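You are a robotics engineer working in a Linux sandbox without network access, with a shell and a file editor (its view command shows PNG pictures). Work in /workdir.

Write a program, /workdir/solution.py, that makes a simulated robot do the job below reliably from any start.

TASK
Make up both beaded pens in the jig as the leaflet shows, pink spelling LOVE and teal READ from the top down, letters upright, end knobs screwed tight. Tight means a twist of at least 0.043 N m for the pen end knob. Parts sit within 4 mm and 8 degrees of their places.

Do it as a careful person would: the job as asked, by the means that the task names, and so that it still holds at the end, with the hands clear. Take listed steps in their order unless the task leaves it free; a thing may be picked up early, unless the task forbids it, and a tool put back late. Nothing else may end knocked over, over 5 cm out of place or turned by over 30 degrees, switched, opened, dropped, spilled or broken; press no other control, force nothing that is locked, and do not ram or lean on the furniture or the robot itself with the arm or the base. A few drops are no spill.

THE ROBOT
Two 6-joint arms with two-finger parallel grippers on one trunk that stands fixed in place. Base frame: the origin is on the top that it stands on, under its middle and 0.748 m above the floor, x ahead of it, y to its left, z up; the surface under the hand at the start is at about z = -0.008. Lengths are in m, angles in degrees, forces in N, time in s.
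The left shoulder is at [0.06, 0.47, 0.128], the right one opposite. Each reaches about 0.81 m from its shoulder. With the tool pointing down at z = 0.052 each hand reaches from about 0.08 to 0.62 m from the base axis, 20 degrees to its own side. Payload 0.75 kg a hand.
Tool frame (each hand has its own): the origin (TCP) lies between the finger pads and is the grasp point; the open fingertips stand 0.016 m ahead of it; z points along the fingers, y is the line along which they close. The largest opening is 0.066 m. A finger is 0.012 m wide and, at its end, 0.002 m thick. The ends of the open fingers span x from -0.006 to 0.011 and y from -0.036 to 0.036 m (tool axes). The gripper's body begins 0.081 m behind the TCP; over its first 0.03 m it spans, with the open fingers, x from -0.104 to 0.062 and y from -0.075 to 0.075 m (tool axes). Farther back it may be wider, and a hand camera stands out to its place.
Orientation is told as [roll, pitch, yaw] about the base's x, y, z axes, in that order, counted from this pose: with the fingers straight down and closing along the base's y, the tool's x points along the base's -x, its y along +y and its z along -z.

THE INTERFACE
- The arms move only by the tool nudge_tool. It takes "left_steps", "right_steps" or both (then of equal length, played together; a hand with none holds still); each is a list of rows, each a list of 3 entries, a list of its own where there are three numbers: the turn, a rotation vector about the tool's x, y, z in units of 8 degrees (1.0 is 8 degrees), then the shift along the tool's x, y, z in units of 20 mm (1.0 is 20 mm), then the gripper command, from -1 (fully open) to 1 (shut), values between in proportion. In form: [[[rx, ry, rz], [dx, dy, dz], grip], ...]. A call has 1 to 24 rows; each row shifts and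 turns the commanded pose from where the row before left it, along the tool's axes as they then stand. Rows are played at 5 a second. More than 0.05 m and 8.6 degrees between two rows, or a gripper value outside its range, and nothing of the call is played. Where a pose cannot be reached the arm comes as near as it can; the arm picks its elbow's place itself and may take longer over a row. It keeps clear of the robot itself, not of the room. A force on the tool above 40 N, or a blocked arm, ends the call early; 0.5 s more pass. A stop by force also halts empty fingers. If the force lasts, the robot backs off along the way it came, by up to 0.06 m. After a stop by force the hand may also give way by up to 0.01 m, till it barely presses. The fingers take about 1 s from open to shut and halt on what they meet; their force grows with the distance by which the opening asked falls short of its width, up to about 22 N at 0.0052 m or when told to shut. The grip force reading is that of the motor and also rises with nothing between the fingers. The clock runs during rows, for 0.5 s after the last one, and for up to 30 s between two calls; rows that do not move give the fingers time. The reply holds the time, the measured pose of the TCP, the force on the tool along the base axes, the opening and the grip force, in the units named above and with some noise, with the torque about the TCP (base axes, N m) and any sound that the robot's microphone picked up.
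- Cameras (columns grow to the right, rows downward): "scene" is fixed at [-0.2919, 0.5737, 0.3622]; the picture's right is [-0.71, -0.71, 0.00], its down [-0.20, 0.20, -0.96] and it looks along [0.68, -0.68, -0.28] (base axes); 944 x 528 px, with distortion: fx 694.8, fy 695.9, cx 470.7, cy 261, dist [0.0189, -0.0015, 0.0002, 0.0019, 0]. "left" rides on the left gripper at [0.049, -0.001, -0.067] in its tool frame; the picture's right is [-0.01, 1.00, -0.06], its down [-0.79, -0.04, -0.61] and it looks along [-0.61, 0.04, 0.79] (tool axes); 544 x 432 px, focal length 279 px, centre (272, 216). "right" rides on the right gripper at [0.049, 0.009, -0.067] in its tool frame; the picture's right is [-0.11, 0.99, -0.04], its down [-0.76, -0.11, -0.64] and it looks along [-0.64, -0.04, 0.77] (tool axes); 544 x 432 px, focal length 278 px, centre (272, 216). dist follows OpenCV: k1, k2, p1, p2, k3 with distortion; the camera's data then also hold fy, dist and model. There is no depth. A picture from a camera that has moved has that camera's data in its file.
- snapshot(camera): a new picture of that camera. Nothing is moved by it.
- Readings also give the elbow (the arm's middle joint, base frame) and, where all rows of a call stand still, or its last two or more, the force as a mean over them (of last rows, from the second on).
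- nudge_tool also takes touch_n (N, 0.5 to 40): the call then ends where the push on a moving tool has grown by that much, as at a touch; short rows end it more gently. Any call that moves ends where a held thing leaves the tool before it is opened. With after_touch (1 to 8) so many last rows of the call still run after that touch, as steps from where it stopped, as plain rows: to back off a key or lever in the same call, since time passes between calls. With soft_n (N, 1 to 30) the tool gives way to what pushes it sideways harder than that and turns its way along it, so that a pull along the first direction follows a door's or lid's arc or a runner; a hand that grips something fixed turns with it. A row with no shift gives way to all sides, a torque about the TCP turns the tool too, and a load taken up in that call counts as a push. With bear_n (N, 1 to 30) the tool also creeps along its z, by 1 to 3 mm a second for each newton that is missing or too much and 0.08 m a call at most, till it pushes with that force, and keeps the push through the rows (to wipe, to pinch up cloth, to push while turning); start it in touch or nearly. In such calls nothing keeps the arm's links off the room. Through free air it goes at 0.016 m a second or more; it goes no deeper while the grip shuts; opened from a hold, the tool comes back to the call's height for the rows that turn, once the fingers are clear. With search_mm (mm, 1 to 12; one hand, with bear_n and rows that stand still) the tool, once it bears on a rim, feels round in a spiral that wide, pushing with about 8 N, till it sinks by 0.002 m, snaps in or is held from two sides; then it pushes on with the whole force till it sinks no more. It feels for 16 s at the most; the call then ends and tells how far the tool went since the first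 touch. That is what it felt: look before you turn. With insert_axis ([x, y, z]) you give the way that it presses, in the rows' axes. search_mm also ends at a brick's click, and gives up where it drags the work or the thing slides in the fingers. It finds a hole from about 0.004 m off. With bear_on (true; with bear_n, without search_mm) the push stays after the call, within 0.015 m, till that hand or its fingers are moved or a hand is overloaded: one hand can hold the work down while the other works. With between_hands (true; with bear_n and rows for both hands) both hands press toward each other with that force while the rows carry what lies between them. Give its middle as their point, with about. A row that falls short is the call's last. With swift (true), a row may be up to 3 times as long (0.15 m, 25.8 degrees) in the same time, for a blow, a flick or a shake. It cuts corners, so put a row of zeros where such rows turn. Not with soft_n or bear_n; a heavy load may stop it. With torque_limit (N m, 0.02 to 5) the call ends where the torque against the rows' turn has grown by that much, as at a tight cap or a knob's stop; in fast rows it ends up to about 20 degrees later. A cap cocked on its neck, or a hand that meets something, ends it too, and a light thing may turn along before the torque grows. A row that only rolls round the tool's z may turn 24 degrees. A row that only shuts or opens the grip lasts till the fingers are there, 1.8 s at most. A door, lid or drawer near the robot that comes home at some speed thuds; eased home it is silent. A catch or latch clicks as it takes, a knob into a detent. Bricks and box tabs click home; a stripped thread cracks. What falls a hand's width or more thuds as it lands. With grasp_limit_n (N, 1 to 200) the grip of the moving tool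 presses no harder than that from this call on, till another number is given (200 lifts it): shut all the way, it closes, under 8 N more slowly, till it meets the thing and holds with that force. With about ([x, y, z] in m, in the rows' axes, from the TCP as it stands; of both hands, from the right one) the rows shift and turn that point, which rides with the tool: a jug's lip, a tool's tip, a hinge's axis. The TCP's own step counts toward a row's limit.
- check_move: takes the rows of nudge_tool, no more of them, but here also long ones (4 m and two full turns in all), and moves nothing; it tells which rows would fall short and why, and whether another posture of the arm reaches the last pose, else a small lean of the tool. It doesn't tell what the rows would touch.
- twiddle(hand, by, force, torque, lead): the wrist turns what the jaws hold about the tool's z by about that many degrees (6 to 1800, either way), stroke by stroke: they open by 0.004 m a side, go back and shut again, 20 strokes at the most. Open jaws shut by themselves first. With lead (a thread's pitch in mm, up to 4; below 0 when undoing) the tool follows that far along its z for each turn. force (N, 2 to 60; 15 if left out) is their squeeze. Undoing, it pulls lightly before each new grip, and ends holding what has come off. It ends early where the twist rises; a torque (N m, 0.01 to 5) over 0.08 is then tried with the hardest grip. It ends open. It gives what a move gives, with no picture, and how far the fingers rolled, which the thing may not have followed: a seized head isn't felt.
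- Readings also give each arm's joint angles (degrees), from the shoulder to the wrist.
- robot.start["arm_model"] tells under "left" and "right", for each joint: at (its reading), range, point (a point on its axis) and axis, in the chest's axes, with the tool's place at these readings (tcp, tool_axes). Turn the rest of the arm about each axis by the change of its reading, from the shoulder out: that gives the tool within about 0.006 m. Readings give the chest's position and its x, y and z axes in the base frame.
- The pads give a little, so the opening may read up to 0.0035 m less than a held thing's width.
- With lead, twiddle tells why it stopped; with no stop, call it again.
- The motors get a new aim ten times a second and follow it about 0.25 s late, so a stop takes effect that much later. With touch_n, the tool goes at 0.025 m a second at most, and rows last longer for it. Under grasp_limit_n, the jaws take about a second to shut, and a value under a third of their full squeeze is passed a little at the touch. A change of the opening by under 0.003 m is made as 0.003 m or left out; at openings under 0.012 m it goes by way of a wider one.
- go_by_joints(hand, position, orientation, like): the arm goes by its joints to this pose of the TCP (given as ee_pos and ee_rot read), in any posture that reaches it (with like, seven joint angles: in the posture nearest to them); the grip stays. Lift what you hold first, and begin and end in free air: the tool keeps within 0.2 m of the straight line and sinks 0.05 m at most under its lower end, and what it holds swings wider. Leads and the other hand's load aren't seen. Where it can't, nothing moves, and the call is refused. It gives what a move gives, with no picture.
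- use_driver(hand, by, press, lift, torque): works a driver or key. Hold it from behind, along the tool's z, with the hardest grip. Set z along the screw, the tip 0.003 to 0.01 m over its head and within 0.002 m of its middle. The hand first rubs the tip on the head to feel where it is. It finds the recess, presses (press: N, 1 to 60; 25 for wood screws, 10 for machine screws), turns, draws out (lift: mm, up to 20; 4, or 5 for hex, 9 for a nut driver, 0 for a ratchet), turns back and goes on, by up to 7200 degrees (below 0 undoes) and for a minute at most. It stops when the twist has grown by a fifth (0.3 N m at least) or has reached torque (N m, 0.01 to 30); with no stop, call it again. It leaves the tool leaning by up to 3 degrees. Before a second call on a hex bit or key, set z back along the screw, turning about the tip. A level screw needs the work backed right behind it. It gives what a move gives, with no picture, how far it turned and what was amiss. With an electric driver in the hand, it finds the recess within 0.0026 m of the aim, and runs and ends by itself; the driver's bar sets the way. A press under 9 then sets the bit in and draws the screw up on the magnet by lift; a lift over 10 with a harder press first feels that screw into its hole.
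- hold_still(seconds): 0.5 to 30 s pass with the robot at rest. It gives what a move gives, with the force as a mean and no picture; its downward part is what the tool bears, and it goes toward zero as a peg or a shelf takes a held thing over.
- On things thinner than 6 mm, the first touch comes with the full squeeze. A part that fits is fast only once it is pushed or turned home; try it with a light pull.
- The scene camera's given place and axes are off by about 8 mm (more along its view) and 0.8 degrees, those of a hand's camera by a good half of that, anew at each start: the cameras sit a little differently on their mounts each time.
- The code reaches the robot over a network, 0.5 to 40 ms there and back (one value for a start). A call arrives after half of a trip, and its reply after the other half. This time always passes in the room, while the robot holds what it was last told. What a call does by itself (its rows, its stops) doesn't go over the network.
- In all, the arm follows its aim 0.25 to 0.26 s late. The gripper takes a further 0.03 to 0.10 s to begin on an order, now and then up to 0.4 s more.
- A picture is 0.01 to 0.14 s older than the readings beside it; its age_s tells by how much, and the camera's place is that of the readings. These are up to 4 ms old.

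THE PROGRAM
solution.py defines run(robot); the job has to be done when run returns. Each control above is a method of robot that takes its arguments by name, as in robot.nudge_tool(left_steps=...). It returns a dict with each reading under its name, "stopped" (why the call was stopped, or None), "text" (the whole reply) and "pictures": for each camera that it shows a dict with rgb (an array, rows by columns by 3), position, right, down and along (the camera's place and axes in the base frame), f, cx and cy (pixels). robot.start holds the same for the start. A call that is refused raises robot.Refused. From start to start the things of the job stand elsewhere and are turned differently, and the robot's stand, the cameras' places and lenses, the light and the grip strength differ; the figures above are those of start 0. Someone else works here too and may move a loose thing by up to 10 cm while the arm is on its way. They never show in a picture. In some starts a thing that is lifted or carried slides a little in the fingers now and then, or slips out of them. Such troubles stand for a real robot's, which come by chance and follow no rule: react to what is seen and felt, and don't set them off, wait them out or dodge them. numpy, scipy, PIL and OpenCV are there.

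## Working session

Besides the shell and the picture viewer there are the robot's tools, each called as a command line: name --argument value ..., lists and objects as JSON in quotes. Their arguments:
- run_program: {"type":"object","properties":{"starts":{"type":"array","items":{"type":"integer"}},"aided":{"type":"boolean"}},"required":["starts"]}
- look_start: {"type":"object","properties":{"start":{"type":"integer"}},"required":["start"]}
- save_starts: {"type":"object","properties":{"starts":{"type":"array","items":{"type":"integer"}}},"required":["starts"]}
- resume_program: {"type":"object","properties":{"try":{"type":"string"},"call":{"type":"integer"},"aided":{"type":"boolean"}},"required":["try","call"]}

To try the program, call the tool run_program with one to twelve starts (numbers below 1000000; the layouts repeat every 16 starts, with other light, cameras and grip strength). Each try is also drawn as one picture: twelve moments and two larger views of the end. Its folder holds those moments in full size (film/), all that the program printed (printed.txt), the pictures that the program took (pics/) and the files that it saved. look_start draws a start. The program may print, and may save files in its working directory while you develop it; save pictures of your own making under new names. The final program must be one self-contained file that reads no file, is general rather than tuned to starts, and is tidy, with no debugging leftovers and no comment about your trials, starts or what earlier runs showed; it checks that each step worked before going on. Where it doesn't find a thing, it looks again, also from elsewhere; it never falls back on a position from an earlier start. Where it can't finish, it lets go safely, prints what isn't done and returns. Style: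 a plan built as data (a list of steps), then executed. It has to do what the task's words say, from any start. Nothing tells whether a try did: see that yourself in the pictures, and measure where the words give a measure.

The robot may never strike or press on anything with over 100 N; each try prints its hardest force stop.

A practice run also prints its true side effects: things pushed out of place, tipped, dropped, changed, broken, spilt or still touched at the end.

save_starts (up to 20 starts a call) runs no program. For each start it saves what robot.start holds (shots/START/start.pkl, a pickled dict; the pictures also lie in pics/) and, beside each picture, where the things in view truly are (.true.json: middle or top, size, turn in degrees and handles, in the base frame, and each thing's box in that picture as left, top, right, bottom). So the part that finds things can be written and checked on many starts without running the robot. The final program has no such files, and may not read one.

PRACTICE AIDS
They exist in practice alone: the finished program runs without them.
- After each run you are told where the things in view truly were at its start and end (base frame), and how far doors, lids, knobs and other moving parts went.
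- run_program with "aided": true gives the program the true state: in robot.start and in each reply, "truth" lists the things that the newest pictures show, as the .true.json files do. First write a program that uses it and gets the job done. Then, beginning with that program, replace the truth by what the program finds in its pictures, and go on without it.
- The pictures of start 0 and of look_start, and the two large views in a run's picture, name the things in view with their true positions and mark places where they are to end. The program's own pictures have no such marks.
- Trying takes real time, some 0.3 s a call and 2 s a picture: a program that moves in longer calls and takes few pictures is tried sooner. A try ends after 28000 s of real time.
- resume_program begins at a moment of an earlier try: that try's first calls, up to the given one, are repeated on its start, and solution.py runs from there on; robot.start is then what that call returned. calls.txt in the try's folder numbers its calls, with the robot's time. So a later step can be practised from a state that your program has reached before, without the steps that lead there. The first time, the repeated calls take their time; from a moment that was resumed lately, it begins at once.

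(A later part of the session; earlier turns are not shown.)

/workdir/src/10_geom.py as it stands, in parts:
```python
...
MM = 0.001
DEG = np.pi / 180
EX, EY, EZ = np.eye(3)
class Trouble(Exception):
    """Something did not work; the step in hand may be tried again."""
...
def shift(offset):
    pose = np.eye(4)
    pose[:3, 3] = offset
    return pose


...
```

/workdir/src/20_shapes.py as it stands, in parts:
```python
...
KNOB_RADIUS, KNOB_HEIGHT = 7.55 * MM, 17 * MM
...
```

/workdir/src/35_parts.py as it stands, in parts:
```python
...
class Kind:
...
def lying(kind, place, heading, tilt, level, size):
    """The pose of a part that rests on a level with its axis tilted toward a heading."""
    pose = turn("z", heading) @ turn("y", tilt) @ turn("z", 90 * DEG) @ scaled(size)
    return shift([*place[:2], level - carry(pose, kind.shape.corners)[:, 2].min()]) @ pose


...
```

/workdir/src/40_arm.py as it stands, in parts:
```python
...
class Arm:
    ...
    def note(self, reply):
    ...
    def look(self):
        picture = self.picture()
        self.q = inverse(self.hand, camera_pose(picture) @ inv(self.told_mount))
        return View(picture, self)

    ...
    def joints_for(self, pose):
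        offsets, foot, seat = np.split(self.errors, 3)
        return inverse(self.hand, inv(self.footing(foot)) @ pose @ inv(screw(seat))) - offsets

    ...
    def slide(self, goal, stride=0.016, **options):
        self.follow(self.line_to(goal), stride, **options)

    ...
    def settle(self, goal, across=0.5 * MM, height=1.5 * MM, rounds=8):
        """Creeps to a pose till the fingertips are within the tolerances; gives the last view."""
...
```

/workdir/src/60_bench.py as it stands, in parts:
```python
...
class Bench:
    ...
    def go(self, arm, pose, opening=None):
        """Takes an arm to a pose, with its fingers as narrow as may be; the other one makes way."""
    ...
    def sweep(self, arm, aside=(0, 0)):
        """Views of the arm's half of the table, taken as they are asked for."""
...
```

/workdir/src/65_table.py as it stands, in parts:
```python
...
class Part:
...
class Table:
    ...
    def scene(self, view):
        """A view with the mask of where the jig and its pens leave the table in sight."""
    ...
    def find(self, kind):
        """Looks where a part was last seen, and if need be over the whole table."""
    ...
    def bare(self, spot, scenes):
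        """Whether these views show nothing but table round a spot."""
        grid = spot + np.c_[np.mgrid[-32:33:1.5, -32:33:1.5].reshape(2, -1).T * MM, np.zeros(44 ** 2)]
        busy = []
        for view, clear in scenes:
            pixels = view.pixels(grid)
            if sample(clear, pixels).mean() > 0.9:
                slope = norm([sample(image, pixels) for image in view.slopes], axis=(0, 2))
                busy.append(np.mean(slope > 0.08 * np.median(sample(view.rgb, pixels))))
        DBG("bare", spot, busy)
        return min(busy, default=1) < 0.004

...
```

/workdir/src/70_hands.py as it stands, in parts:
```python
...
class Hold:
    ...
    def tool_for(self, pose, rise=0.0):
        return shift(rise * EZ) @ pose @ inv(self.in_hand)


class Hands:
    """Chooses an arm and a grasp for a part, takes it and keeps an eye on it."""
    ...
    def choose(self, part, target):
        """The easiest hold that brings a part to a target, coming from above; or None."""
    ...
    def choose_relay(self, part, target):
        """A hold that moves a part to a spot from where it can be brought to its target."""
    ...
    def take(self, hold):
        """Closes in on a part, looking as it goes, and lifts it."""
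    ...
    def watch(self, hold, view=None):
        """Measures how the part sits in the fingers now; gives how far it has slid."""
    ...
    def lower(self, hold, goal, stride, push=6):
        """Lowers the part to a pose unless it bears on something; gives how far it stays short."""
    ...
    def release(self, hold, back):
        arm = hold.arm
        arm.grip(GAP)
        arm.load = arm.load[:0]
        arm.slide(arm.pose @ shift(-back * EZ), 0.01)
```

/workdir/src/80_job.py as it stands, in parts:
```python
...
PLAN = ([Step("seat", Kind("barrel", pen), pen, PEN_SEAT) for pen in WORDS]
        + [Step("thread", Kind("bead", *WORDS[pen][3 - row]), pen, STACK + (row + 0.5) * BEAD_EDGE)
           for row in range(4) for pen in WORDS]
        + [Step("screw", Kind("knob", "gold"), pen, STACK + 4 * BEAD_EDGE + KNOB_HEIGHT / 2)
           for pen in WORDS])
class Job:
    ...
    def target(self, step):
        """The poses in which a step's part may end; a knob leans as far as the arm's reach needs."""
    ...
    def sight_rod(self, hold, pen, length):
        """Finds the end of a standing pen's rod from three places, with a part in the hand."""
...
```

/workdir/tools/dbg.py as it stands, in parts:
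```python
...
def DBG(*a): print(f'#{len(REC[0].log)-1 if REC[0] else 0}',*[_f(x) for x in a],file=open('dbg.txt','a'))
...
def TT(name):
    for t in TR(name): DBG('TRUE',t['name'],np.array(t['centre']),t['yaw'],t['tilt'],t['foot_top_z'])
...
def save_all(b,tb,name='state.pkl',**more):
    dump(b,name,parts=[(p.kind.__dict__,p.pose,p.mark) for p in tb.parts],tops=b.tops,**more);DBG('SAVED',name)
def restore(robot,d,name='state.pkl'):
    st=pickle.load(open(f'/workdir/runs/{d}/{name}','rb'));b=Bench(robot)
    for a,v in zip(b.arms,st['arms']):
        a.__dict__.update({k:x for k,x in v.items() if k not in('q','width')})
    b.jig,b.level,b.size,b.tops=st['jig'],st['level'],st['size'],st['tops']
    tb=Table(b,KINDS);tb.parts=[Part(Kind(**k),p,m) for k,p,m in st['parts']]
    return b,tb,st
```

```bash
cd /workdir && cat src/70_hands.py src/80_job.py; echo ------; cat exp/e6.py; echo -----; cat exp/e8.py; echo ----; cat exp/e9.py
```

```text
# ---------------------------------------------------------------- taking and holding

GAP = 0.026            # the opening with which a part is taken and left
LEANS = {"bead": (25, 35, 15, 42, 5, -15, -30), "knob": (0, 15, 30, 42, -15, -30),
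         "barrel": (-30, -36, -20, -10, 5)}


def grasps(part):
    """Tool poses that pinch a resting part, each with a rank: lower is better."""
    form, point = part.kind.form, part.place + 1.0 * MM * EZ
    along = heading_of(part.pose[:, 2 if on_side(part.pose) else 0])
    step = 360 if form == "barrel" else 180 if on_side(part.pose) else 90 if form == "bead" else 30
    if form == "barrel":
        point = carry(part.pose, 7 * MM * EZ) - 1.0 * MM * EZ
    elif form == "knob":
        point = part.place - 4 * MM * EZ
    for heading in along + DEG * np.arange(0, 360, step):
        for rank, lean in enumerate(LEANS[form]):
            on_axis = shift(TIPS[0] * EX * (form == "knob" and lean == 0))
            yield hand_pose(point, heading, lean * DEG) @ on_axis, rank


@dataclass
class Target:
    """Where a part is to go."""
    goals: object           # gives the part's possible poses there for its pose in the hand
    rise: float             # the height from which it is lowered
    pen: str = None         # the pen that the fingers then straddle


@dataclass
class Hold:
    """A part in a hand (or to be taken by it), with the pose at which it is to be left."""
    arm: Arm
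    part: Part
    in_hand: np.ndarray
    goal: np.ndarray

    @property
    def pose(self):
        return self.arm.pose @ self.in_hand

    def tool_for(self, pose, rise=0.0):
        return shift(rise * EZ) @ pose @ inv(self.in_hand)


class Hands:
    """Chooses an arm and a grasp for a part, takes it and keeps an eye on it."""

    def __init__(self, bench, table):
        self.bench, self.table = bench, table

    def strain(self, arm, poses, things, astride=None):
        """How awkward these tool poses are for an arm; infinite where one can't be taken."""
        postures = []
        for pose in poses:
            postures.append(arm.joints_for(pose))
            if joint_room(postures[-1]) < 1 * DEG:
                return np.inf
        room = self.bench.room(arm, np.array(postures), -2 * MM, things, GAP, astride).min()
        if room < 2 * MM:
            return np.inf
        return (8 * MM / room + 20 * DEG / min(map(joint_room, postures))
                + abs(postures[0][3]) + 0.3 * abs(postures[0][5]))

    def choose(self, part, target):
        """The easiest hold that brings a part to a target, coming from above; or None."""
        things, best = self.table.things(but=part), (np.inf, None)
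        for arm, (tool, rank) in itertools.product(self.bench.arms, grasps(part)):
            way_in = [tool, tool @ shift(-0.025 * EZ), tool @ shift(-0.05 * EZ), shift(0.01 * EZ) @ tool]
            cost = 0.4 * rank + self.strain(arm, way_in, things)
            in_hand = inv(tool) @ part.pose
            for goal in target.goals(in_hand) if cost < best[0] else ():
                there = goal @ inv(in_hand)
                poses = [shift(target.rise * EZ) @ there, there, there @ shift(-target.rise * EZ)]
                total = cost + self.strain(arm, poses, things, target.pen)
                if total < best[0]:
                    best = (total, Hold(arm, part, in_hand, goal))
        DBG("choose", part.kind, best[0])
        return best[1]

    def put_down_at(self, spot, part):
        """The target of leaving a part at a spot: upright, or on its side if it is upside down."""
        wanted = 90 * DEG * (part.kind.form == "barrel" or tilt_of(part.pose) > 135 * DEG)

        def goals(in_hand):
            lean = min(DEG * np.arange(-34, 45), key=lambda lean: abs(
                tilt_of(hand_pose(spot, 0, lean) @ in_hand) - wanted))
            for heading in DEG * np.arange(0, 360, 30):
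                pose = hand_pose(spot, heading, lean) @ in_hand
                pose[2, 3] += spot[2] - carry(pose, part.kind.shape.corners)[:, 2].min()
                if abs(tilt_of(pose) - wanted) < 17 * DEG:
                    yield pose

        return Target(goals, 0.04)

    def choose_relay(self, part, target):
        """A hold that moves a part to a spot from where it can be brought to its target."""
        fallback = None
        for spot in itertools.islice(self.table.free_spots(), 25):
            hold = self.choose(part, self.put_down_at(spot, part))
            if hold:
                upright = lying(part.kind, spot, heading_of(hold.tool_for(hold.goal)[:, 1]), 0, spot[2], self.bench.size)
                if self.choose(Part(part.kind, hold.goal if on_side(hold.goal) else upright, 1), target):
                    return hold
            fallback = fallback or hold
        if not fallback:
            raise Trouble(f"no hand gets at the {part.kind}")
        return fallback

    def take(self, hold):
        """Closes in on a part, looking as it goes, and lifts it."""
        arm, part = hold.arm, hold.part
        self.bench.go(arm, hold.tool_for(part.pose) @ shift(-0.05 * EZ), GAP)
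        scenes = []
        for back in (0.022, 0):
            scenes.append(self.table.scene(arm.look()))
            mark, pose = judge(scenes[-1][0], part.kind, [part.pose], scenes[-1][1], 8 * MM)
            if mark < 0.55:
                raise Trouble(f"the {part.kind} is no longer where it was")
            part.pose = pose
            share = self.table.measure(part, scenes)
            DBG("close in", mark, share, part.place)
            tool = hold.tool_for(part.pose) @ shift(-back * EZ)
            arm.slide(tool @ shift(-3 * MM * EZ))
            arm.settle(tool, *((1.5 * MM, 3 * MM) if back else (0.8 * MM, 1 * MM)))
        arm.grip(0)
        hold.in_hand = inv(arm.pose) @ part.pose
        hold.in_hand[1, 3] = 0
        self.table.parts.remove(part)
        arm.load = np.c_[part.balls(hold.in_hand)]
        arm.slide(shift(0.07 * EZ) @ arm.pose)
        self.watch(hold)

    def watch(self, hold, view=None):
        """Measures how the part sits in the fingers now; gives how far it has slid."""
        view = view or hold.arm.look()
        kind, clear, before = hold.part.kind, view.clear(), hold.pose
        mark, pose = match_part(view, kind, [before], clear, 6 * MM, level=False)
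        pose, fit = fit_pose([sight_of(view, kind, clear)], pose, [1, 0.5, 1, 0.1, 5, 0.1], hold.arm.pose, prior=before)
        hold.in_hand = inv(hold.arm.pose) @ pose
        DBG("watch", hold.arm.width, mark, fit.share(), hold.in_hand[:3, 3] / MM, hold.arm.pose[:3, :3].T @ (pose - before)[:3, 3] / MM, fit.x[3:] / DEG)
        return norm(pose[:3, 3] - before[:3, 3])

    def lower(self, hold, goal, stride, push=6):
        """Lowers the part to a pose unless it bears on something; gives how far it stays short."""
        arm, start = hold.arm, hold.pose[:3, 3] - goal[:3, 3]
        free, slack = arm.force[2], np.r_[0.4 * MM, 0.4 * MM, 1 * MM, np.full(3, 1 * DEG)]
        for _ in range(6 + int(2 * start[2] / stride)):
            short = hold.pose[2, 3] - goal[2, 3]
            DBG("  lower", short / MM, (hold.pose[:2, 3] - goal[:2, 3] - start[:2] * short / start[2]) / MM, arm.force, arm.width)
            if short < 0.6 * MM or arm.force[2] - free > push:
                break
            arm.correct(hold.tool_for(shift(start * max(short - stride, 0) / start[2]) @ goal), slack)
        return hold.pose[2, 3] - goal[2, 3]

    def release(self, hold, back):
        arm = hold.arm
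        arm.grip(GAP)
        arm.load = arm.load[:0]
        arm.slide(arm.pose @ shift(-back * EZ), 0.01)


# ---------------------------------------------------------------- the steps of the job

@dataclass(frozen=True)
class Step:
    action: str
    kind: Kind
    pen: str
    height: float           # of the part's middle above the table, nominal

    def __str__(self):
        return f"{self.action} the {self.kind} ({self.pen} pen)"


WORDS = {"pink": [("red", "L"), ("orange", "O"), ("purple", "V"), ("white", "E")],
         "teal": [("blue", "R"), ("white", "E"), ("yellow", "A"), ("green", "D")]}
STACK = PEN_SEAT + COLLAR_END
PLAN = ([Step("seat", Kind("barrel", pen), pen, PEN_SEAT) for pen in WORDS]
        + [Step("thread", Kind("bead", *WORDS[pen][3 - row]), pen, STACK + (row + 0.5) * BEAD_EDGE)
           for row in range(4) for pen in WORDS]
        + [Step("screw", Kind("knob", "gold"), pen, STACK + 4 * BEAD_EDGE + KNOB_HEIGHT / 2)
           for pen in WORDS])


class Job:
    def __init__(self, bench, table, hands):
        self.bench, self.table, self.hands = bench, table, hands

    def on_axis(self, pen, height):
        """The upright pose on a socket's axis, at a nominal height above the table."""
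        return self.bench.jig @ shift([0, SOCKET_Y[pen], height])

    def target(self, step):
        """The poses in which a step's part may end; a knob leans as far as the arm's reach needs."""
        pose = self.on_axis(step.pen, step.height)
        rise = {"seat": 0.06, "thread": PEN_SEAT + ROD_END - step.height + 0.024, "screw": 0.02}[step.action]
        if step.action == "screw":
            place = pose[:3, 3]
            arm = min(self.bench.arms, key=lambda arm: norm(place - shoulder(arm.hand)))
            leaning = [shift(place) @ turn("z", arm.bearing(place)) @ turn("y", -lean * DEG) @ scaled(self.bench.size)
                       for lean in range(12)]
            high = shift((rise + 0.014) * EZ) @ turn("y", np.pi) @ scaled(1 / self.bench.size)
            pose = next((pose for pose in leaning if joint_room(arm.joints_for(pose @ high)) > 1.5 * DEG), pose)
        turns = {"seat": 6, "thread": 4, "screw": 12}[step.action]
        goals = [pose @ turn("z", 2 * np.pi * k / turns) for k in range(turns)]
        return Target(lambda in_hand: goals * int(step.action != "screw" or tilt_of(in_hand) > 175 * DEG), rise, step.pen)

    def sight_rod(self, hold, pen, length):
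        """Finds the end of a standing pen's rod from three places, with a part in the hand."""
        arm, seated = hold.arm, self.on_axis(pen, PEN_SEAT)
        above = carry(seated, ROD_END * EZ) + 0.024 * EZ
        working = hold.tool_for(hold.goal, above[2] - hold.goal[2, 3])
        leaning = [hand_pose(above, arm.bearing(above) + aside * DEG, 40 * DEG) for aside in (0, -30, 30)]
        for pose in [working] * int(working[2, 0] < -0.2) + leaning:
            places = [pose @ shift(aside * EY) for aside in (-0.035, 0.035, 0)]
            if all(self.bench.can_be(arm, place, 3 * MM) for place in places):
                break
        else:
            raise Trouble(f"no place from which to see the {pen} rod")
        scenes = []
        for place in places:
            self.bench.go(arm, place)
            view = arm.look()
            self.hands.watch(hold, view)
            scenes.append((view, view.clear([carry(hold.pose, hold.part.kind.shape.corners)])))
        end, mark = find_rod_end(scenes, seated, length, MM * np.array([8, 8, 1.5]))
        DBG("rod", (end - carry(seated, ROD_END * EZ)) / MM, mark)
        if mark < 0.3:
            raise Trouble(f"the end of the {pen} rod is not seen")
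        return end

    def thread(self, kind, pen, height):
        hands, size = self.hands, self.bench.size
        goals = [self.on_axis(pen, height) @ turn("z", k * 90 * DEG) for k in range(4)]
        bare = PEN_SEAT + ROD_END - height
        hold = hands.choose(self.table.find(kind), goals, bare + 0.024, pen)
        arm = hold.arm
        DBG(arm.hand, arm.joints_for(hold.tool_for(hold.part.pose)) / DEG, arm.joints_for(hold.tool_for(hold.goal)) / DEG)
        hands.take(hold)
        self.thread_held(hold, pen, bare)

    def thread_held(self, hold, pen, bare):
        hands, size, arm = self.hands, self.bench.size, hold.arm
        for attempt in range(5):
            end = self.sight_rod(hold, pen, min(bare, 0.025))
            touching = shift(end + size * BEAD_EDGE / 2 * EZ - hold.goal[:3, 3]) @ hold.goal
            arm.slide(hold.tool_for(touching, 6 * MM), 0.008)
            hands.watch(hold, arm.settle(hold.tool_for(touching, 2.5 * MM), 0.4 * MM, 1 * MM))
            if hands.lower(hold, shift(-8 * MM * EZ) @ touching, 2 * MM) < 2 * MM:
                break
            arm.look()
            arm.slide(shift(0.015 * EZ) @ arm.pose, 0.008)
        hands.watch(hold)
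        hands.lower(hold, hold.goal, 5 * MM)
        hands.watch(hold)
        hands.release(hold, bare + 0.024)
        arm.look()


------
def run(robot):
    b=Bench(robot);tb=Table(b,KINDS);tb.survey(b.calibrate());H=Hands(b,tb)
    marks=[]
    for paint in SOCKET_Y:
        part=tb.find(Kind('barrel',paint))
        goals=[b.jig@shift([0,SOCKET_Y[paint],.065])@turn('z',k*60*DEG) for k in range(6)]
        h=H.choose(part,goals,.06,paint);a=h.arm
        DBG(a.hand,a.joints_for(h.tool_for(part.pose))/DEG,a.joints_for(h.tool_for(h.goal))/DEG)
        H.take(h)
        b.go(a,h.tool_for(h.goal,.06));H.watch(h)
        for rise in (.045,.028,.021,.014,.008,.002):
            g=h.tool_for(h.goal,rise);a.slide(g,.008)
            if rise>.025: a.settle(g,1*MM)
            DBG(rise,pose_error(g,a.pose)[:3]/MM,a.force,a.width)
        a.look();TT(paint);H.release(h,.06);a.look();TT(paint);marks.append(('seated',paint,len(REC[0].log)-1))
        b.tops[paint]=.172
    save_all(b,tb,'pens.pkl')
    for paint in SOCKET_Y:
        p=b.socket(paint,.16);a=min(b.arms,key=lambda a:norm(p-shoulder(a.hand)));a.opening=FULL_OPENING
        for lean,dh,d in ((55,-35,.13),(55,0,.13),(55,35,.13),(30,35,.13),(30,-35,.13),(5,0,.13)):
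            g=a.aimed_at(p,d,a.bearing(p)+dh*DEG,lean*DEG)
            if b.can_be(a,g,.005): b.go(a,g);a.look();marks.append(('empty',paint,len(REC[0].log)-1))
    for paint,kind in (('teal',Kind('bead','green','D')),):
        part=tb.find(kind)
        goals=[b.jig@shift([0,SOCKET_Y[paint],.11])@turn('z',k*90*DEG) for k in range(4)]
        h=H.choose(part,goals,.09,paint);a=h.arm
        DBG(a.hand,a.joints_for(h.tool_for(part.pose))/DEG,a.joints_for(h.tool_for(h.goal))/DEG)
        H.take(h);b.go(a,h.tool_for(h.goal,.09));H.watch(h)
        for y in (-.035,.035,0):
            a.slide(h.tool_for(h.goal,.08)@shift(y*EY));H.watch(h);marks.append(('held',paint,len(REC[0].log)-1))
    save_all(b,tb,marks=marks,hold=(a.hand,kind.__dict__,h.in_hand,h.goal))
-----
def run(robot):
    b,tb,st=restore(robot,'019_start4','beads.pkl');H=Hands(b,tb);J=Job(b,tb,H)
    b.front=.5
    LEANS['knob']=(0,)
    part=tb.confirm(Kind('knob','gold'),np.array([.42,-.116,0]));tb.parts=[p for p in tb.parts if p.gap(part.place)>0]+[part]
    h=H.choose(part,[J.on_axis('teal',.172)@turn('z',k*30*DEG) for k in range(12)],.02,'teal');a=h.arm
    DBG(a.hand,a.joints_for(h.tool_for(part.pose))/DEG,a.joints_for(h.tool_for(h.goal))/DEG)
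    H.take(h);end=J.sight_rod(h,'teal',.004)
    touching=shift(end+b.size*KNOB_HEIGHT/2*EZ-h.goal[:3,3])@h.goal
    b.go(a,h.tool_for(touching,.015));H.watch(h);a.slide(h.tool_for(touching,.005),.008)
    H.watch(h,a.settle(h.tool_for(touching,2.5*MM),.4*MM,1*MM));TT('knob');TT('teal')
    save_all(b,tb,hold=(a.hand,part.kind.__dict__,h.in_hand,touching))
    H.lower(h,shift(-.009*EZ)@touching,1.5*MM);a.look();TT('knob');TT('teal')
    for i in range(4):
        r=robot.twiddle(hand=a.hand,by=360,lead=.7,torque=.06);a.note(r);a.look();DBG([l for l in r['text'].splitlines() if not l.startswith(('left','chest'))]);TT('knob');TT('teal')
        if r['stopped']: break
----
def run(robot):
    b,tb,st=restore(robot,'013_start3','cal.pkl');a,o=b.arms
    p=np.array([.3,.1,.2])
    b.go(a,hand_pose(p-.12*EZ,0,0),GAP)
    o.follow(b.route(o,o.joints_for(o.aimed_at(p+.07*EZ,.3,90*DEG,78*DEG))));marks=[]
    for h in (0,-90,90):
        a.follow([a.joints_for(hand_pose(p-.12*EZ,h*DEG,0))]);a.look();o.look();marks.append(len(REC[0].log)-1)
    save_all(b,tb,marks=marks)
```

```bash
cd /workdir; cat tools/lib.py tools/dbg.py tools/build.py tools/s.py tools/t18.py tools/drawlay.py tools/mklay.py
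```

```text
import glob,pickle,time,sys,os
exec(''.join(open(f).read() for f in sorted(glob.glob('/workdir/src/[0-9]*.py'))))
np.set_printoptions(suppress=True,linewidth=200)
class Fake:
    def __init__(s,L): s.start=L[0];s.cur=L[0]
    def snapshot(s,camera): return s.cur
def montage(ims,cols,out='/workdir/v/a.png'):
    H=max(i.shape[0] for i in ims);W=max(i.shape[1] for i in ims)
    ims=[np.pad(i,((0,H-i.shape[0]),(0,W-i.shape[1]),(0,0))) for i in ims]
    while len(ims)%cols: ims.append(ims[0]*0)
    cv2.imwrite(out,np.vstack([np.hstack(ims[i:i+cols]) for i in range(0,len(ims),cols)]))
def _f(a):
    if isinstance(a,(float,np.floating)): return f'{a:.3f}'.rstrip('0')
    if isinstance(a,np.ndarray): return '['+' '.join(_f(x) for x in a.ravel().astype(float))+']'
    if isinstance(a,(list,tuple)): return '('+' '.join(_f(x) for x in a)+')'
    return str(a)
def DBG(*a): print(*[_f(x) for x in a])
class Run:
    """offline replay of a recorded run"""
    def __init__(s,d,state='state.pkl'):
        d=d if os.path.isdir(d) else '/workdir/runs/'+d
        s.dir=d;s.log=pickle.load(open(d+'/log.pkl','rb'))
        files=sorted(glob.glob(d+'/pics/*.png'),key=lambda f:int(os.path.basename(f).split('_')[0]))
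        s.snaps=[i for i,l in enumerate(s.log) if l[0]=='snapshot']
        s.file=dict(zip(s.snaps,files[-len(s.snaps):]))
        s.start=s.log[0][2];s.queue=[1,2];s.bench=b=Bench(s)
        if os.path.exists(d+'/'+state):
            s.state=st=pickle.load(open(d+'/'+state,'rb'))
            for a,v in zip(b.arms,st['arms']): a.__dict__.update(v)
            b.jig,b.level,b.size=st['jig'],st['level'],st['size']
    def snapshot(s,camera):
        i=s.queue.pop(0);p=dict(s.log[i][2]['pictures'][camera]);p['rgb']=cv2.imread(s.file[i])[...,::-1].copy()
        return {'pictures':{camera:p}}
    def hand(s,i): return s.log[i][1]['camera']
    def view(s,i):
        a=s.bench.arms[s.hand(i)=='right']
        j=max(k for k in range(i) if 'left_ee_pos' in s.log[k][2]);a.note(s.log[j][2]);s.queue=[i];v=a.look();v.truth=s.log[i][2].get('truth',[]);v.i=i;return v
def draw(v,items=(),scale=1,box=None):
    """items: (shape, base pose) ; returns bgr image turned upright"""
    im=np.clip(v.rgb[...,::-1],0,255).astype(np.uint8)
    x0,y0=0,0
    if box is not None:
        c,r=box;x0,y0=int(c[0]-r),int(c[1]-r);im=np.pad(im,((400,400),(400,400),(0,0)))[max(y0+400,0):max(y0+400,0)+2*r,max(x0+400,0):max(x0+400,0)+2*r]
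    im=cv2.resize(im,None,fx=scale,fy=scale,interpolation=cv2.INTER_CUBIC)
    for sh,P in items:
        if isinstance(sh,np.ndarray): px=v.pixels(carry(P,sh.reshape(-1,3)))
        else:
            C=inv(v.pose)@P;pts,_,_,w=sh.outline(inv(C)[:3,3]);px=v.project(carry(C,pts[w>0]))
        for p in px:
            u,w=np.round((p-[x0,y0]+.5)*scale-.5).astype(int)
            if 0<=u<im.shape[1]-1 and 0<=w<im.shape[0]-1: im[w:w+1+(scale>1),u:u+1+(scale>1)]=(0,255,0)
    return im[::-1,::-1].copy()
LET=dict(red='L',orange='O',purple='V',white='E',blue='R',yellow='A',green='D')
def kind_of(t):
    c=t['name'].split()[0]
    return Kind('knob','gold') if 'knob' in t['name'] else Kind('bead',c,LET[c]) if 'bead' in t['name'] else Kind('barrel',c) if 'barrel' in t['name'] else None
KINDS=[Kind('barrel','pink'),Kind('barrel','teal')]+[Kind('bead',c,l) for c,l in LET.items()]+[Kind('bead','white','E')]+[Kind('knob','gold')]*2
def layout(s):
    jig,T=pickle.load(open('/workdir/tools/layouts.pkl','rb'))[s]
    if s==14: jig[:2]=.37,-.11
    if s==4: jig[3]=-.11
    b=Bench(Fake([pickle.load(open(f'/workdir/shots/{s}/start.pkl','rb'))]));b.jig,b.level,b.size=jig_pose(jig),jig[2],jig[4]
    tb=Table(b,KINDS);rest=[t for t in T if 'rest' in t['name']][0]
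    for t in T:
        k=kind_of(t)
        if not k: continue
        if k.form=='barrel':
            h=wrap(rest['yaw']+90,180)-90;P=lying(k,t['centre'],h*DEG,90*DEG,b.level+.011,b.size)@shift(-.0265*EZ)
        else: P=lying(k,t['centre'],t['yaw']*DEG,0,b.level,b.size)
        tb.parts.append(Part(k,P,1))
    return b,tb

import pickle,time
np.set_printoptions(suppress=True,linewidth=200,precision=3)
REC=[None]
def _f(a):
    if isinstance(a,(float,np.floating)): return f'{a:.3f}'.rstrip('0')
    if isinstance(a,np.ndarray): return '['+' '.join(_f(x) for x in a.ravel().astype(float))+']'
    if isinstance(a,(list,tuple)): return '('+' '.join(_f(x) for x in a)+')'
    return str(a)
def DBG(*a): print(f'#{len(REC[0].log)-1 if REC[0] else 0}',*[_f(x) for x in a],file=open('dbg.txt','a'))
class Rec:
    def __init__(s,robot):
        s.robot=robot;s.start=robot.start;s.Refused=robot.Refused;s.log=[];REC[0]=s;s.truth=[];s.add('start',{},robot.start)
    def add(s,name,kw,r):
        d={k:v for k,v in r.items() if k!='pictures'}
        d['pictures']={c:{k:v for k,v in p.items() if k!='rgb'} for c,p in r.get('pictures',{}).items()}
        if r.get('pictures') and 'truth' in r: s.truth=r['truth']
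        s.log.append((name,dict(kw),d))
    def __getattr__(s,name):
        def f(**kw):
            r=getattr(s.robot,name)(**kw);s.add(name,kw,r)
            if r['stopped']: DBG('STOP',name,r['stopped'])
            return r
        return f
    def save(s): pickle.dump(s.log,open('log.pkl','wb'))
def TR(name): return [t for t in REC[0].truth if name in t['name']]
def dump(b,name='state.pkl',**more):
    pickle.dump(dict(arms=[{k:v for k,v in a.__dict__.items() if k not in('robot','reply')} for a in b.arms],jig=b.jig,level=b.level,size=b.size,call=len(REC[0].log)-1,**more),open(name,'wb'))
LET=dict(red='L',orange='O',purple='V',white='E',blue='R',yellow='A',green='D')
KINDS=[Kind('barrel','pink'),Kind('barrel','teal')]+[Kind('bead',c,l) for c,l in LET.items()]+[Kind('bead','white','E')]+[Kind('knob','gold')]*2
def TT(name):
    for t in TR(name): DBG('TRUE',t['name'],np.array(t['centre']),t['yaw'],t['tilt'],t['foot_top_z'])
def observe(b,a,p,d=.14):
    o=b.other(a);o.opening=FULL_OPENING
    for dist in (d,d+.05,d+.12):
      for lean in (60,50,40):
        for dh in (0,-30,30):
            g=o.aimed_at(p,dist,o.bearing(p)+dh*DEG,lean*DEG)
            if b.can_be(o,g,.03,things=a.balls(a.q)): b.go(o,g);return o.look()
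def save_all(b,tb,name='state.pkl',**more):
    dump(b,name,parts=[(p.kind.__dict__,p.pose,p.mark) for p in tb.parts],tops=b.tops,**more);DBG('SAVED',name)
def restore(robot,d,name='state.pkl'):
    st=pickle.load(open(f'/workdir/runs/{d}/{name}','rb'));b=Bench(robot)
    for a,v in zip(b.arms,st['arms']):
        a.__dict__.update({k:x for k,x in v.items() if k not in('q','width')})
    b.jig,b.level,b.size,b.tops=st['jig'],st['level'],st['size'],st['tops']
    tb=Table(b,KINDS);tb.parts=[Part(Kind(**k),p,m) for k,p,m in st['parts']]
    return b,tb,st
# usage: build.py [exp file]  -> solution.py ; with --final strips the DBG lines
import sys,glob,re
src=''.join(open(f).read() for f in sorted(glob.glob('/workdir/src/[0-9]*.py')))
if '--final' in sys.argv:
    src=''.join(l for l in src.splitlines(True) if not l.lstrip().startswith('DBG'))
    src=src.rstrip()+'\n'
else:
    src+=open('/workdir/tools/dbg.py').read()
    if len(sys.argv)>1: src+=open(sys.argv[1]).read()
    src+='\n_run=run\ndef run(robot):\n    r=Rec(robot)\n    try: _run(r)\n    except Exception:\n        import traceback;DBG(traceback.format_exc()[-900:]);print("CRASH")\n    finally: r.save()\n'
compile(src,'solution.py','exec')
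open('/workdir/solution.py','w').write(src)
# usage: s.py cols scale run:call[,call..] ...  -> montage of the snapshots at (or last before) these calls
import sys,glob,pickle,os,cv2,numpy as np
cols=int(sys.argv[1]);sc=float(sys.argv[2]);ims=[]
for spec in sys.argv[3:]:
    d,calls=spec.split(':');d='/workdir/runs/'+d.replace('_','_start');log=pickle.load(open(d+'/log.pkl','rb'))
    files=sorted(glob.glob(d+'/pics/*.png'),key=lambda f:int(os.path.basename(f).split('_')[0]))
    snaps=[i for i,l in enumerate(log) if l[0]=='snapshot'];F=dict(zip(snaps,files[-len(snaps):]))
    for c in calls.split(','):
        i=max(k for k in snaps if k<=int(c));im=cv2.imread(F[i])
        if log[i][1]['camera']!='scene': im=im[::-1,::-1].copy()
        im=cv2.resize(im,None,fx=sc,fy=sc,interpolation=cv2.INTER_CUBIC if sc>1 else cv2.INTER_AREA)
        cv2.putText(im,f'{spec.split(":")[0]} #{i}',(3,14),0,.45,(255,255,0),1);ims.append(im)
H=max(i.shape[0] for i in ims);W=max(i.shape[1] for i in ims)
ims=[np.pad(i,((0,H-i.shape[0]),(0,W-i.shape[1]),(0,0))) for i in ims]
while len(ims)%cols: ims.append(ims[0]*0)
cv2.imwrite('/workdir/v/a.png',np.vstack([np.hstack(ims[i:i+cols]) for i in range(0,len(ims),cols)]))
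exec(open('/workdir/tools/lib.py').read())
DBG=lambda *a:0
Table.bare=lambda s,p,sc:True
def desc(h):
    t=h.tool_for(h.part.pose);g=h.tool_for(h.goal);l=lambda t:round(np.arctan2(-t[2,0],-t[2,2])/DEG)
    return f'{h.arm.hand[0].upper()}{l(t)}'+(f'>{round(angle_between(g[:3,2],-EZ)/DEG)}' if abs(abs(l(t))-angle_between(g[:3,2],-EZ)/DEG)>.6 else '')
for s in map(int,sys.argv[1:]) if sys.argv[1:] else range(16):
    b,tb=layout(s);H=Hands(b,tb);J=Job(b,tb,H);out=[];t0=time.time()
    for _ in range(2):
      for part in tb.parts:
        if part.kind.form=='barrel': continue
        b.open_places.append(part.place);b.tops=dict(pink=.18,teal=.18);spot=next(tb.free_spots())
        if H.choose(part,H.put_down_at(spot,part)) or H.choose(part,Target(lambda ih:[part.pose],.02)): continue
        b.tops=dict.fromkeys(SOCKET_Y,SOCKET_TOP)
        try: h=H.choose_relay(part,J.target([s_ for s_ in PLAN if s_.kind==part.kind][0]));out.append(f'({part.kind.paint[:2]}:{desc(h)})');part.pose=h.goal
        except Trouble: out.append(f'({part.kind.paint[:2]}:X)')
    b.tops=dict.fromkeys(SOCKET_Y,SOCKET_TOP)
    for st in PLAN:
        ps=[p for p in tb.parts if p.kind==st.kind]
        if not ps: continue
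        part=min(ps,key=lambda p:-p.place[1]);b.open_places.append(part.place);T=J.target(st);h=H.choose(part,T)
        if h: d=desc(h)
        else:
            try:
                h=H.choose_relay(part,T);d='*'+desc(h);part.pose=h.goal;h=H.choose(part,T);d+='/'+(desc(h) if h else 'XXX')
            except Trouble: d='XXXXX'
        out.append(st.kind.paint[:2]+':'+d);tb.parts.remove(part);b.tops[st.pen]=.18 if st.action=='screw' else .17
    print(s,*out,f'{time.time()-t0:.0f}s')
exec(open('/workdir/tools/lib.py').read())
ims=[]
for s,(jig,T) in pickle.load(open('tools/layouts.pkl','rb')).items():
    im=np.full((230,380,3),255,np.uint8);P=lambda p:np.int32(np.c_[190-np.asarray(p)[:,1]*320,225-np.asarray(p)[:,0]*320])
    for t in T:
        k=kind_of(t);sz=np.array(t['size'][:2])/2
        if k and k.form=='barrel': continue
        c=carry(shift(t['centre'])@turn('z',t['yaw']*DEG),np.c_[rectangle(-sz,sz),np.zeros(4)])
        cv2.fillConvexPoly(im,P(c),(200,200,200) if not k else (0,0,255) if k.form=='knob' else (200,0,0))
    cv2.fillConvexPoly(im,P(carry(jig_pose(jig),np.c_[rectangle(*PLATE),np.zeros(4)])),(0,120,180))
    for h in SIDE: cv2.circle(im,P([shoulder(h)])[0],15,(0,0,0));cv2.circle(im,P([shoulder(h)])[0],int(.595*320),(0,160,0))
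    cv2.putText(im,str(s),(3,14),0,.5,(0,0,0));im[:,-1]=0;im[-1]=0;ims.append(im)
montage(ims,4)
exec(open('/workdir/tools/lib.py').read())
import json
J={0:(.351,-.041),1:(.34,-.352),2:(.348,-.078),3:(.343,.009),4:(.356,-.129),5:(.357,-.106),6:(.346,.014),7:(.352,.02),8:(.35,.055),9:(.345,-.049),10:(.37,-.198),11:(.343,.012),13:(.353,-.021)}
out={}
for s in range(16):
    th={}
    def add(ts):
        for t in ts: th.setdefault((t['name'],round(t['centre'][0],2),round(t['centre'][1],2)),t)
    for c in ['scene','left','right']: add(json.load(open(f'shots/{s}/pics/000_{c}.true.json'))['things'])
    if s<12:
        for l in pickle.load(open(f'runs/008_start{s}/log.pkl','rb')):
            d=l[2] if isinstance(l,tuple) else l
            add(d.get('truth',[]))
    d=pickle.load(open(f'shots/{s}/start.pkl','rb'))
    b=Bench(Fake([d]));best=max((spot_jig(a.look()) for a in b.arms),key=lambda r:r[0])
    T=list(th.values());size=[t['size'][2] for t in T if 'barrel' in t['name']][0]/.155;level=[t['foot_top_z'][0] for t in T if 'bead' in t['name']][0]
    jig=np.r_[J.get(s,best[1][:2,3] if best[1] is not None else (0,0)),level,heading_of(best[1][:,0]) if best[0]>.4 else 0,size]
    out[s]=(jig,T)
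    lf=[t for t in T if t['name']=='leaflet'];lf=min(lf,key=lambda t:abs(t['centre'][1]-jig[1]))
    DBG(s,best[0],jig,sum(kind_of(t) is not None for t in T),'foot',lf['centre'][0]-lf['size'][1]/2,lf['centre'][1],lf['yaw'],'maxx',max(t['centre'][0] for t in T if kind_of(t)))
pickle.dump(out,open('tools/layouts.pkl','wb'))
```

View /workdir/start0/pics/000_scene.png

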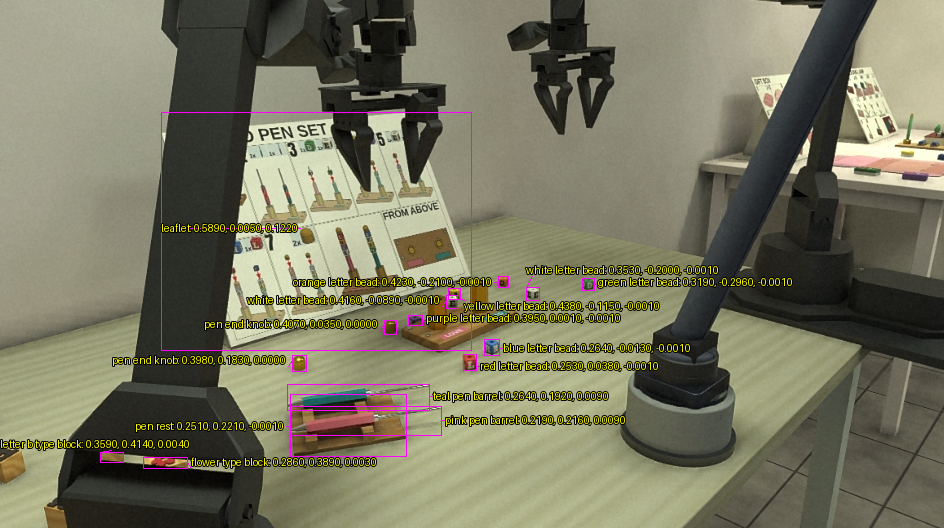

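```bash
cd /workdir && python - <<'EOF'
p='src/70_hands.py';s=open(p).read()
s=s.rstrip('\n')+'''

    def put_down(self, hold):
        """Leaves the held part on the table at its goal."""
        arm, part = hold.arm, hold.part
        self.bench.go(arm, hold.tool_for(hold.goal, 0.04))
        self.watch(hold)
        arm.slide(hold.tool_for(hold.goal, 6 * MM), 0.01)
        self.lower(hold, hold.goal, 2 * MM)
        part.pose = hold.pose
        self.release(hold, 0.05)
        self.table.parts.append(part)

    def fetch(self, kind, target):
        """Takes a part so that it can go to a target, first moving it to a handier spot if need be."""
        for _ in range(4):
            part = self.table.find(kind)
            hold = self.choose(part, target)
            if hold:
                self.take(hold)
                return hold
            hold = self.choose_relay(part, target)
            self.take(hold)
            self.put_down(hold)
        raise Trouble(f"the {kind} could not be taken the right way")


'''
open(p,'w').write(s)
EOF
cat > exp/e8.py <<'EOF'
def run(robot):
    b,tb,st=restore(robot,'019_start4','beads.pkl');H=Hands(b,tb);J=Job(b,tb,H)
    tb.overview=[tb.scene(v) for v in b.sweep(b.arms[1])]
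    DBG([(str(p.kind),p.place) for p in tb.parts])
    h=H.fetch(Kind('knob','gold'),J.target(PLAN[-1]));a=h.arm
    DBG(a.hand,a.joints_for(h.tool_for(h.goal))/DEG)
    end=J.sight_rod(h,'teal',.004)
    touching=shift(end+b.size*KNOB_HEIGHT/2*EZ-h.goal[:3,3])@h.goal
    b.go(a,h.tool_for(touching,.015));H.watch(h);a.slide(h.tool_for(touching,.005),.008)
    H.watch(h,a.settle(h.tool_for(touching,2.5*MM),.4*MM,1*MM));TT('knob');TT('teal')
    save_all(b,tb,hold=(a.hand,h.part.kind.__dict__,h.in_hand,touching))
    H.lower(h,shift(-.009*EZ)@touching,1.5*MM);a.look();TT('knob');TT('teal')
    for i in range(4):
        r=robot.twiddle(hand=a.hand,by=360,lead=.7,torque=.06);a.note(r);a.look();DBG([l for l in r['text'].splitlines() if not l.startswith(('left','chest'))]);TT('knob');TT('teal')
        if r['stopped']: break
EOF
python tools/build.py exp/e8.py
```

```text
(no output)
```

resume_program --try "019_start4" --call 493 --aided true

```text
start 4: the program ran to its end; ended at 614 s after 21 calls; force stops 0; side effects: none; picture: runs/022_start4/film.png
truly, at the start (base frame, m): pink pen barrel middle [0.281, 0.126, 0.01], turned 83.0 degrees; white letter bead middle [0.433, -0.151, 0.001], turned -36.0 degrees; purple letter bead middle [0.462, -0.226, 0.001], turned -148.0 degrees; orange letter bead middle [0.424, -0.198, 0.001], turned -47.0 degrees; red letter bead middle [0.457, -0.09, 0.001], turned -52.0 degrees; teal pen barrel middle [0.325, 0.117, 0.011], turned -98.0 degrees; green letter bead middle [0.408, -0.288, 0.001], turned 65.0 degrees; yellow letter bead middle [0.278, -0.012, 0.001], turned 68.0 degrees; white letter bead middle [0.471, -0.128, 0.001], turned -130.0 degrees; blue letter bead middle [0.302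, -0.092, 0.001], turned -114.0 degrees; pen end knob middle [0.42, -0.116, 0.002], turned -136.0 degrees; pen end knob middle [0.527, 0.114, 0.002], turned 34.0 degrees; pen rest middle [0.305, 0.126, 0.001], turned -97.0 degrees; leaflet middle [0.61, -0.166, 0.121], turned -97.0 degrees; flower type block middle [0.362, 0.283, 0.005], turned -48.0 degrees; letter b type block middle [0.428, 0.325, 0.005], turned -50.0 degrees
truly, at the end (base frame, m): pink pen barrel middle [0.358, -0.089, 0.082], turned -36.0 degrees; white letter bead middle [0.433, -0.151, 0.001], turned -36.0 degrees; purple letter bead middle [0.351, -0.169, 0.127], turned -97.0 degrees; orange letter bead middle [0.424, -0.198, 0.001], turned -47.0 degrees; red letter bead middle [0.457, -0.09, 0.001], turned -52.0 degrees; teal pen barrel middle [0.351, -0.169, 0.081], turned 84.0 degrees; green letter bead middle [0.352, -0.169, 0.098], turned -7.0 degrees; yellow letter bead middle [0.351, -0.169, 0.113], turned 83.0 degrees; white letter bead middle [0.471, -0.128, 0.001], turned -130.0 degrees; blue letter bead middle [0.351, -0.169, 0.142], turned -7.0 degrees; pen end knob middle [0.42, -0.116, 0.002], turned -136.0 degrees; pen end knob middle [0.527, 0.114, 0.002], turned 34.0 degrees; pen rest middle [0.305, 0.126, 0.001], turned -97.0 degrees; leaflet middle [0.61, -0.166, 0.121], turned -97.0 degrees; letter x type block middle [0.312, 0.474, 0.005], turned -128.0 degrees; letter l type block middle [0.285, 0.416, 0.006], turned -133.0 degrees
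CRASH
```

```bash
cd /workdir && cat runs/022_start4/dbg.txt | cut -c1-260 | tail -50
```

```text
#21 bare [0.24 0.12 -0.005] (0.033)
#21 bare [0.32 0.08 -0.005] ()
#21 bare [0.2 -0.2 -0.005] (0.)
#21 choose gold knob inf
#21 bare [0.28 0.12 -0.005] (0.186)
#21 bare [0.16 -0.2 -0.005] (0.)
#21 choose gold knob inf
#21 bare [0.24 -0.2 -0.005] (0. 0. 0. 0.)
#21 choose gold knob inf
#21 bare [0.36 0.04 -0.005] (0.)
#21 choose gold knob inf
#21 bare [0.2 0.16 -0.005] ()
#21 bare [0.32 0.12 -0.005] (0.326)
#21 bare [0.36 0.08 -0.005] (0.065)
#21 bare [0.16 0.16 -0.005] ()
#21 bare [0.24 0.16 -0.005] ()
#21 bare [0.2 -0.24 -0.005] (0. 0. 0.)
#21 choose gold knob inf
#21 bare [0.28 0.16 -0.005] (0.169)
#21 bare [0.16 -0.24 -0.005] (0.)
#21 choose gold knob inf
#21 bare [0.24 -0.24 -0.005] (0. 0. 0. 0.)
#21 choose gold knob inf
#21 bare [0.4 0.04 -0.005] (0.)
#21 choose gold knob inf
#21 bare [0.36 0.12 -0.005] (0.089)
#21 bare [0.32 0.16 -0.005] (0.294)
#21 bare [0.4 0.08 -0.005] (0.)
#21 choose gold knob inf
#21 bare [0.2 0.2 -0.005] ()
#21 bare [0.16 0.2 -0.005] ()
#21 bare [0.24 0.2 -0.005] ()
#21 bare [0.28 0.2 -0.005] ()
#21 bare [0.2 -0.28 -0.005] (0. 0.)
#21 choose gold knob inf
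#21 bare [0.36 0.16 -0.005] ()
#21 bare [0.16 -0.28 -0.005] (0.)
#21 choose gold knob inf
#21 Traceback (most recent call last):
  File "solution.py", line 1693, in run
    try: _run(r)
         ~~~~^^^
  File "solution.py", line 1678, in run
    h=H.fetch(Kind('knob','gold'),J.target(PLAN[-1]));a=h.arm
  File "solution.py", line 1522, in fetch
    hold = self.choose_relay(part, target)
  File "solution.py", line 1448, in choose_relay
    raise Trouble(f"no hand gets at the {part.kind}")
<run_path>.Trouble: no hand gets at the gold knob
```

```bash
cd /workdir && head -8 runs/022_start4/dbg.txt | cut -c1-400; sed -i 's/^        DBG("bare", spot, busy)$//' src/65_table.py && python - <<'EOF'
p='/workdir/src/65_table.py';s=open(p).read()
s=s.replace("pixels))))\n\n        return min(busy","pixels))))\n        return min(busy")
open(p,'w').write(s)
p='/workdir/src/70_hands.py';s=open(p).read()
s=s.replace('        DBG("choose", part.kind, best[0])\n','')
open(p,'w').write(s)
p='/workdir/exp/e8.py';s=open(p).read()
s=s.replace("    DBG([(str(p.kind),p.place) for p in tb.parts])\n","    K=Kind('knob','gold');tb.parts=[p for p in tb.parts if p.kind!=K]+[Part(K,lying(K,[.527,.114],0,0,b.level,b.size),1)]\n")
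open(p,'w').write(s)
EOF
python tools/build.py exp/e8.py
```

```text
#15 ((red L bead [0.459 -0.09 0.002]) (orange O bead [0.426 -0.197 0.002]) (gold knob [0.422 -0.116 0.003]) (gold knob [0.531 0.117 0.003]) (white E bead [0.436 -0.151 0.002]) (white E bead [0.473 -0.128 0.002]))
#21 confirm gold knob [0.422 -0.119 0.003] 0.838 0.861 (0.461 0.001)
#21 choose gold knob inf
#21 bare [0.2 -0.04 -0.005] ()
#21 bare [0.2 -0. -0.005] ()
#21 bare [0.16 -0.04 -0.005] (0.)
#21 choose gold knob inf
#21 bare [0.24 -0.04 -0.005] (0.)
```

resume_program --try "019_start4" --call 493 --aided true

```text
start 4: the program ran to its end; ended at 611 s after 22 calls; force stops 0; side effects: none; picture: runs/023_start4/film.png
truly, at the start (base frame, m): pink pen barrel middle [0.281, 0.126, 0.01], turned 83.0 degrees; white letter bead middle [0.433, -0.151, 0.001], turned -36.0 degrees; purple letter bead middle [0.462, -0.226, 0.001], turned -148.0 degrees; orange letter bead middle [0.424, -0.198, 0.001], turned -47.0 degrees; red letter bead middle [0.457, -0.09, 0.001], turned -52.0 degrees; teal pen barrel middle [0.325, 0.117, 0.011], turned -98.0 degrees; green letter bead middle [0.408, -0.288, 0.001], turned 65.0 degrees; yellow letter bead middle [0.278, -0.012, 0.001], turned 68.0 degrees; white letter bead middle [0.471, -0.128, 0.001], turned -130.0 degrees; blue letter bead middle [0.302, -0.092, 0.001], turned -114.0 degrees; pen end knob middle [0.42, -0.116, 0.002], turned -136.0 degrees; pen end knob middle [0.527, 0.114, 0.002], turned 34.0 degrees; pen rest middle [0.305, 0.126, 0.001], turned -97.0 degrees; leaflet middle [0.61, -0.166, 0.121], turned -97.0 degrees; flower type block middle [0.362, 0.283, 0.005], turned -48.0 degrees; letter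 b type block middle [0.428, 0.325, 0.005], turned -50.0 degrees
truly, at the end (base frame, m): pink pen barrel middle [0.358, -0.089, 0.082], turned -36.0 degrees; white letter bead middle [0.433, -0.151, 0.001], turned -36.0 degrees; purple letter bead middle [0.351, -0.169, 0.127], turned -97.0 degrees; orange letter bead middle [0.424, -0.198, 0.001], turned -47.0 degrees; red letter bead middle [0.457, -0.09, 0.001], turned -52.0 degrees; teal pen barrel middle [0.351, -0.169, 0.081], turned 84.0 degrees; green letter bead middle [0.352, -0.169, 0.098], turned -7.0 degrees; yellow letter bead middle [0.351, -0.169, 0.113], turned 83.0 degrees; white letter bead middle [0.471, -0.128, 0.001], turned -130.0 degrees; blue letter bead middle [0.351, -0.169, 0.142], turned -7.0 degrees; pen end knob middle [0.42, -0.116, 0.002], turned -136.0 degrees; pen end knob middle [0.527, 0.114, 0.002], turned 34.0 degrees; flower type block middle [0.362, 0.283, 0.005], turned -48.0 degrees; pen rest middle [0.305, 0.126, 0.001], turned -97.0 degrees; leaflet middle [0.61, -0.166, 0.121], turned -97.0 degrees
CRASH
```

```bash
cd /workdir && cat runs/023_start4/dbg.txt | cut -c1-600 | tail -70
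```

```text
#22 confirm gold knob [0.528 0.116 0.003] 0.839 0.83 (0.425 0.002)
#22 Traceback (most recent call last):
  File "solution.py", line 1691, in run
    try: _run(r)
         ~~~~^^^
  File "solution.py", line 1676, in run
    h=H.fetch(Kind('knob','gold'),J.target(PLAN[-1]));a=h.arm
  File "solution.py", line 1520, in fetch
    hold = self.choose_relay(part, target)
  File "solution.py", line 1446, in choose_relay
    raise Trouble(f"no hand gets at the {part.kind}")
<run_path>.Trouble: no hand gets at the gold knob
```

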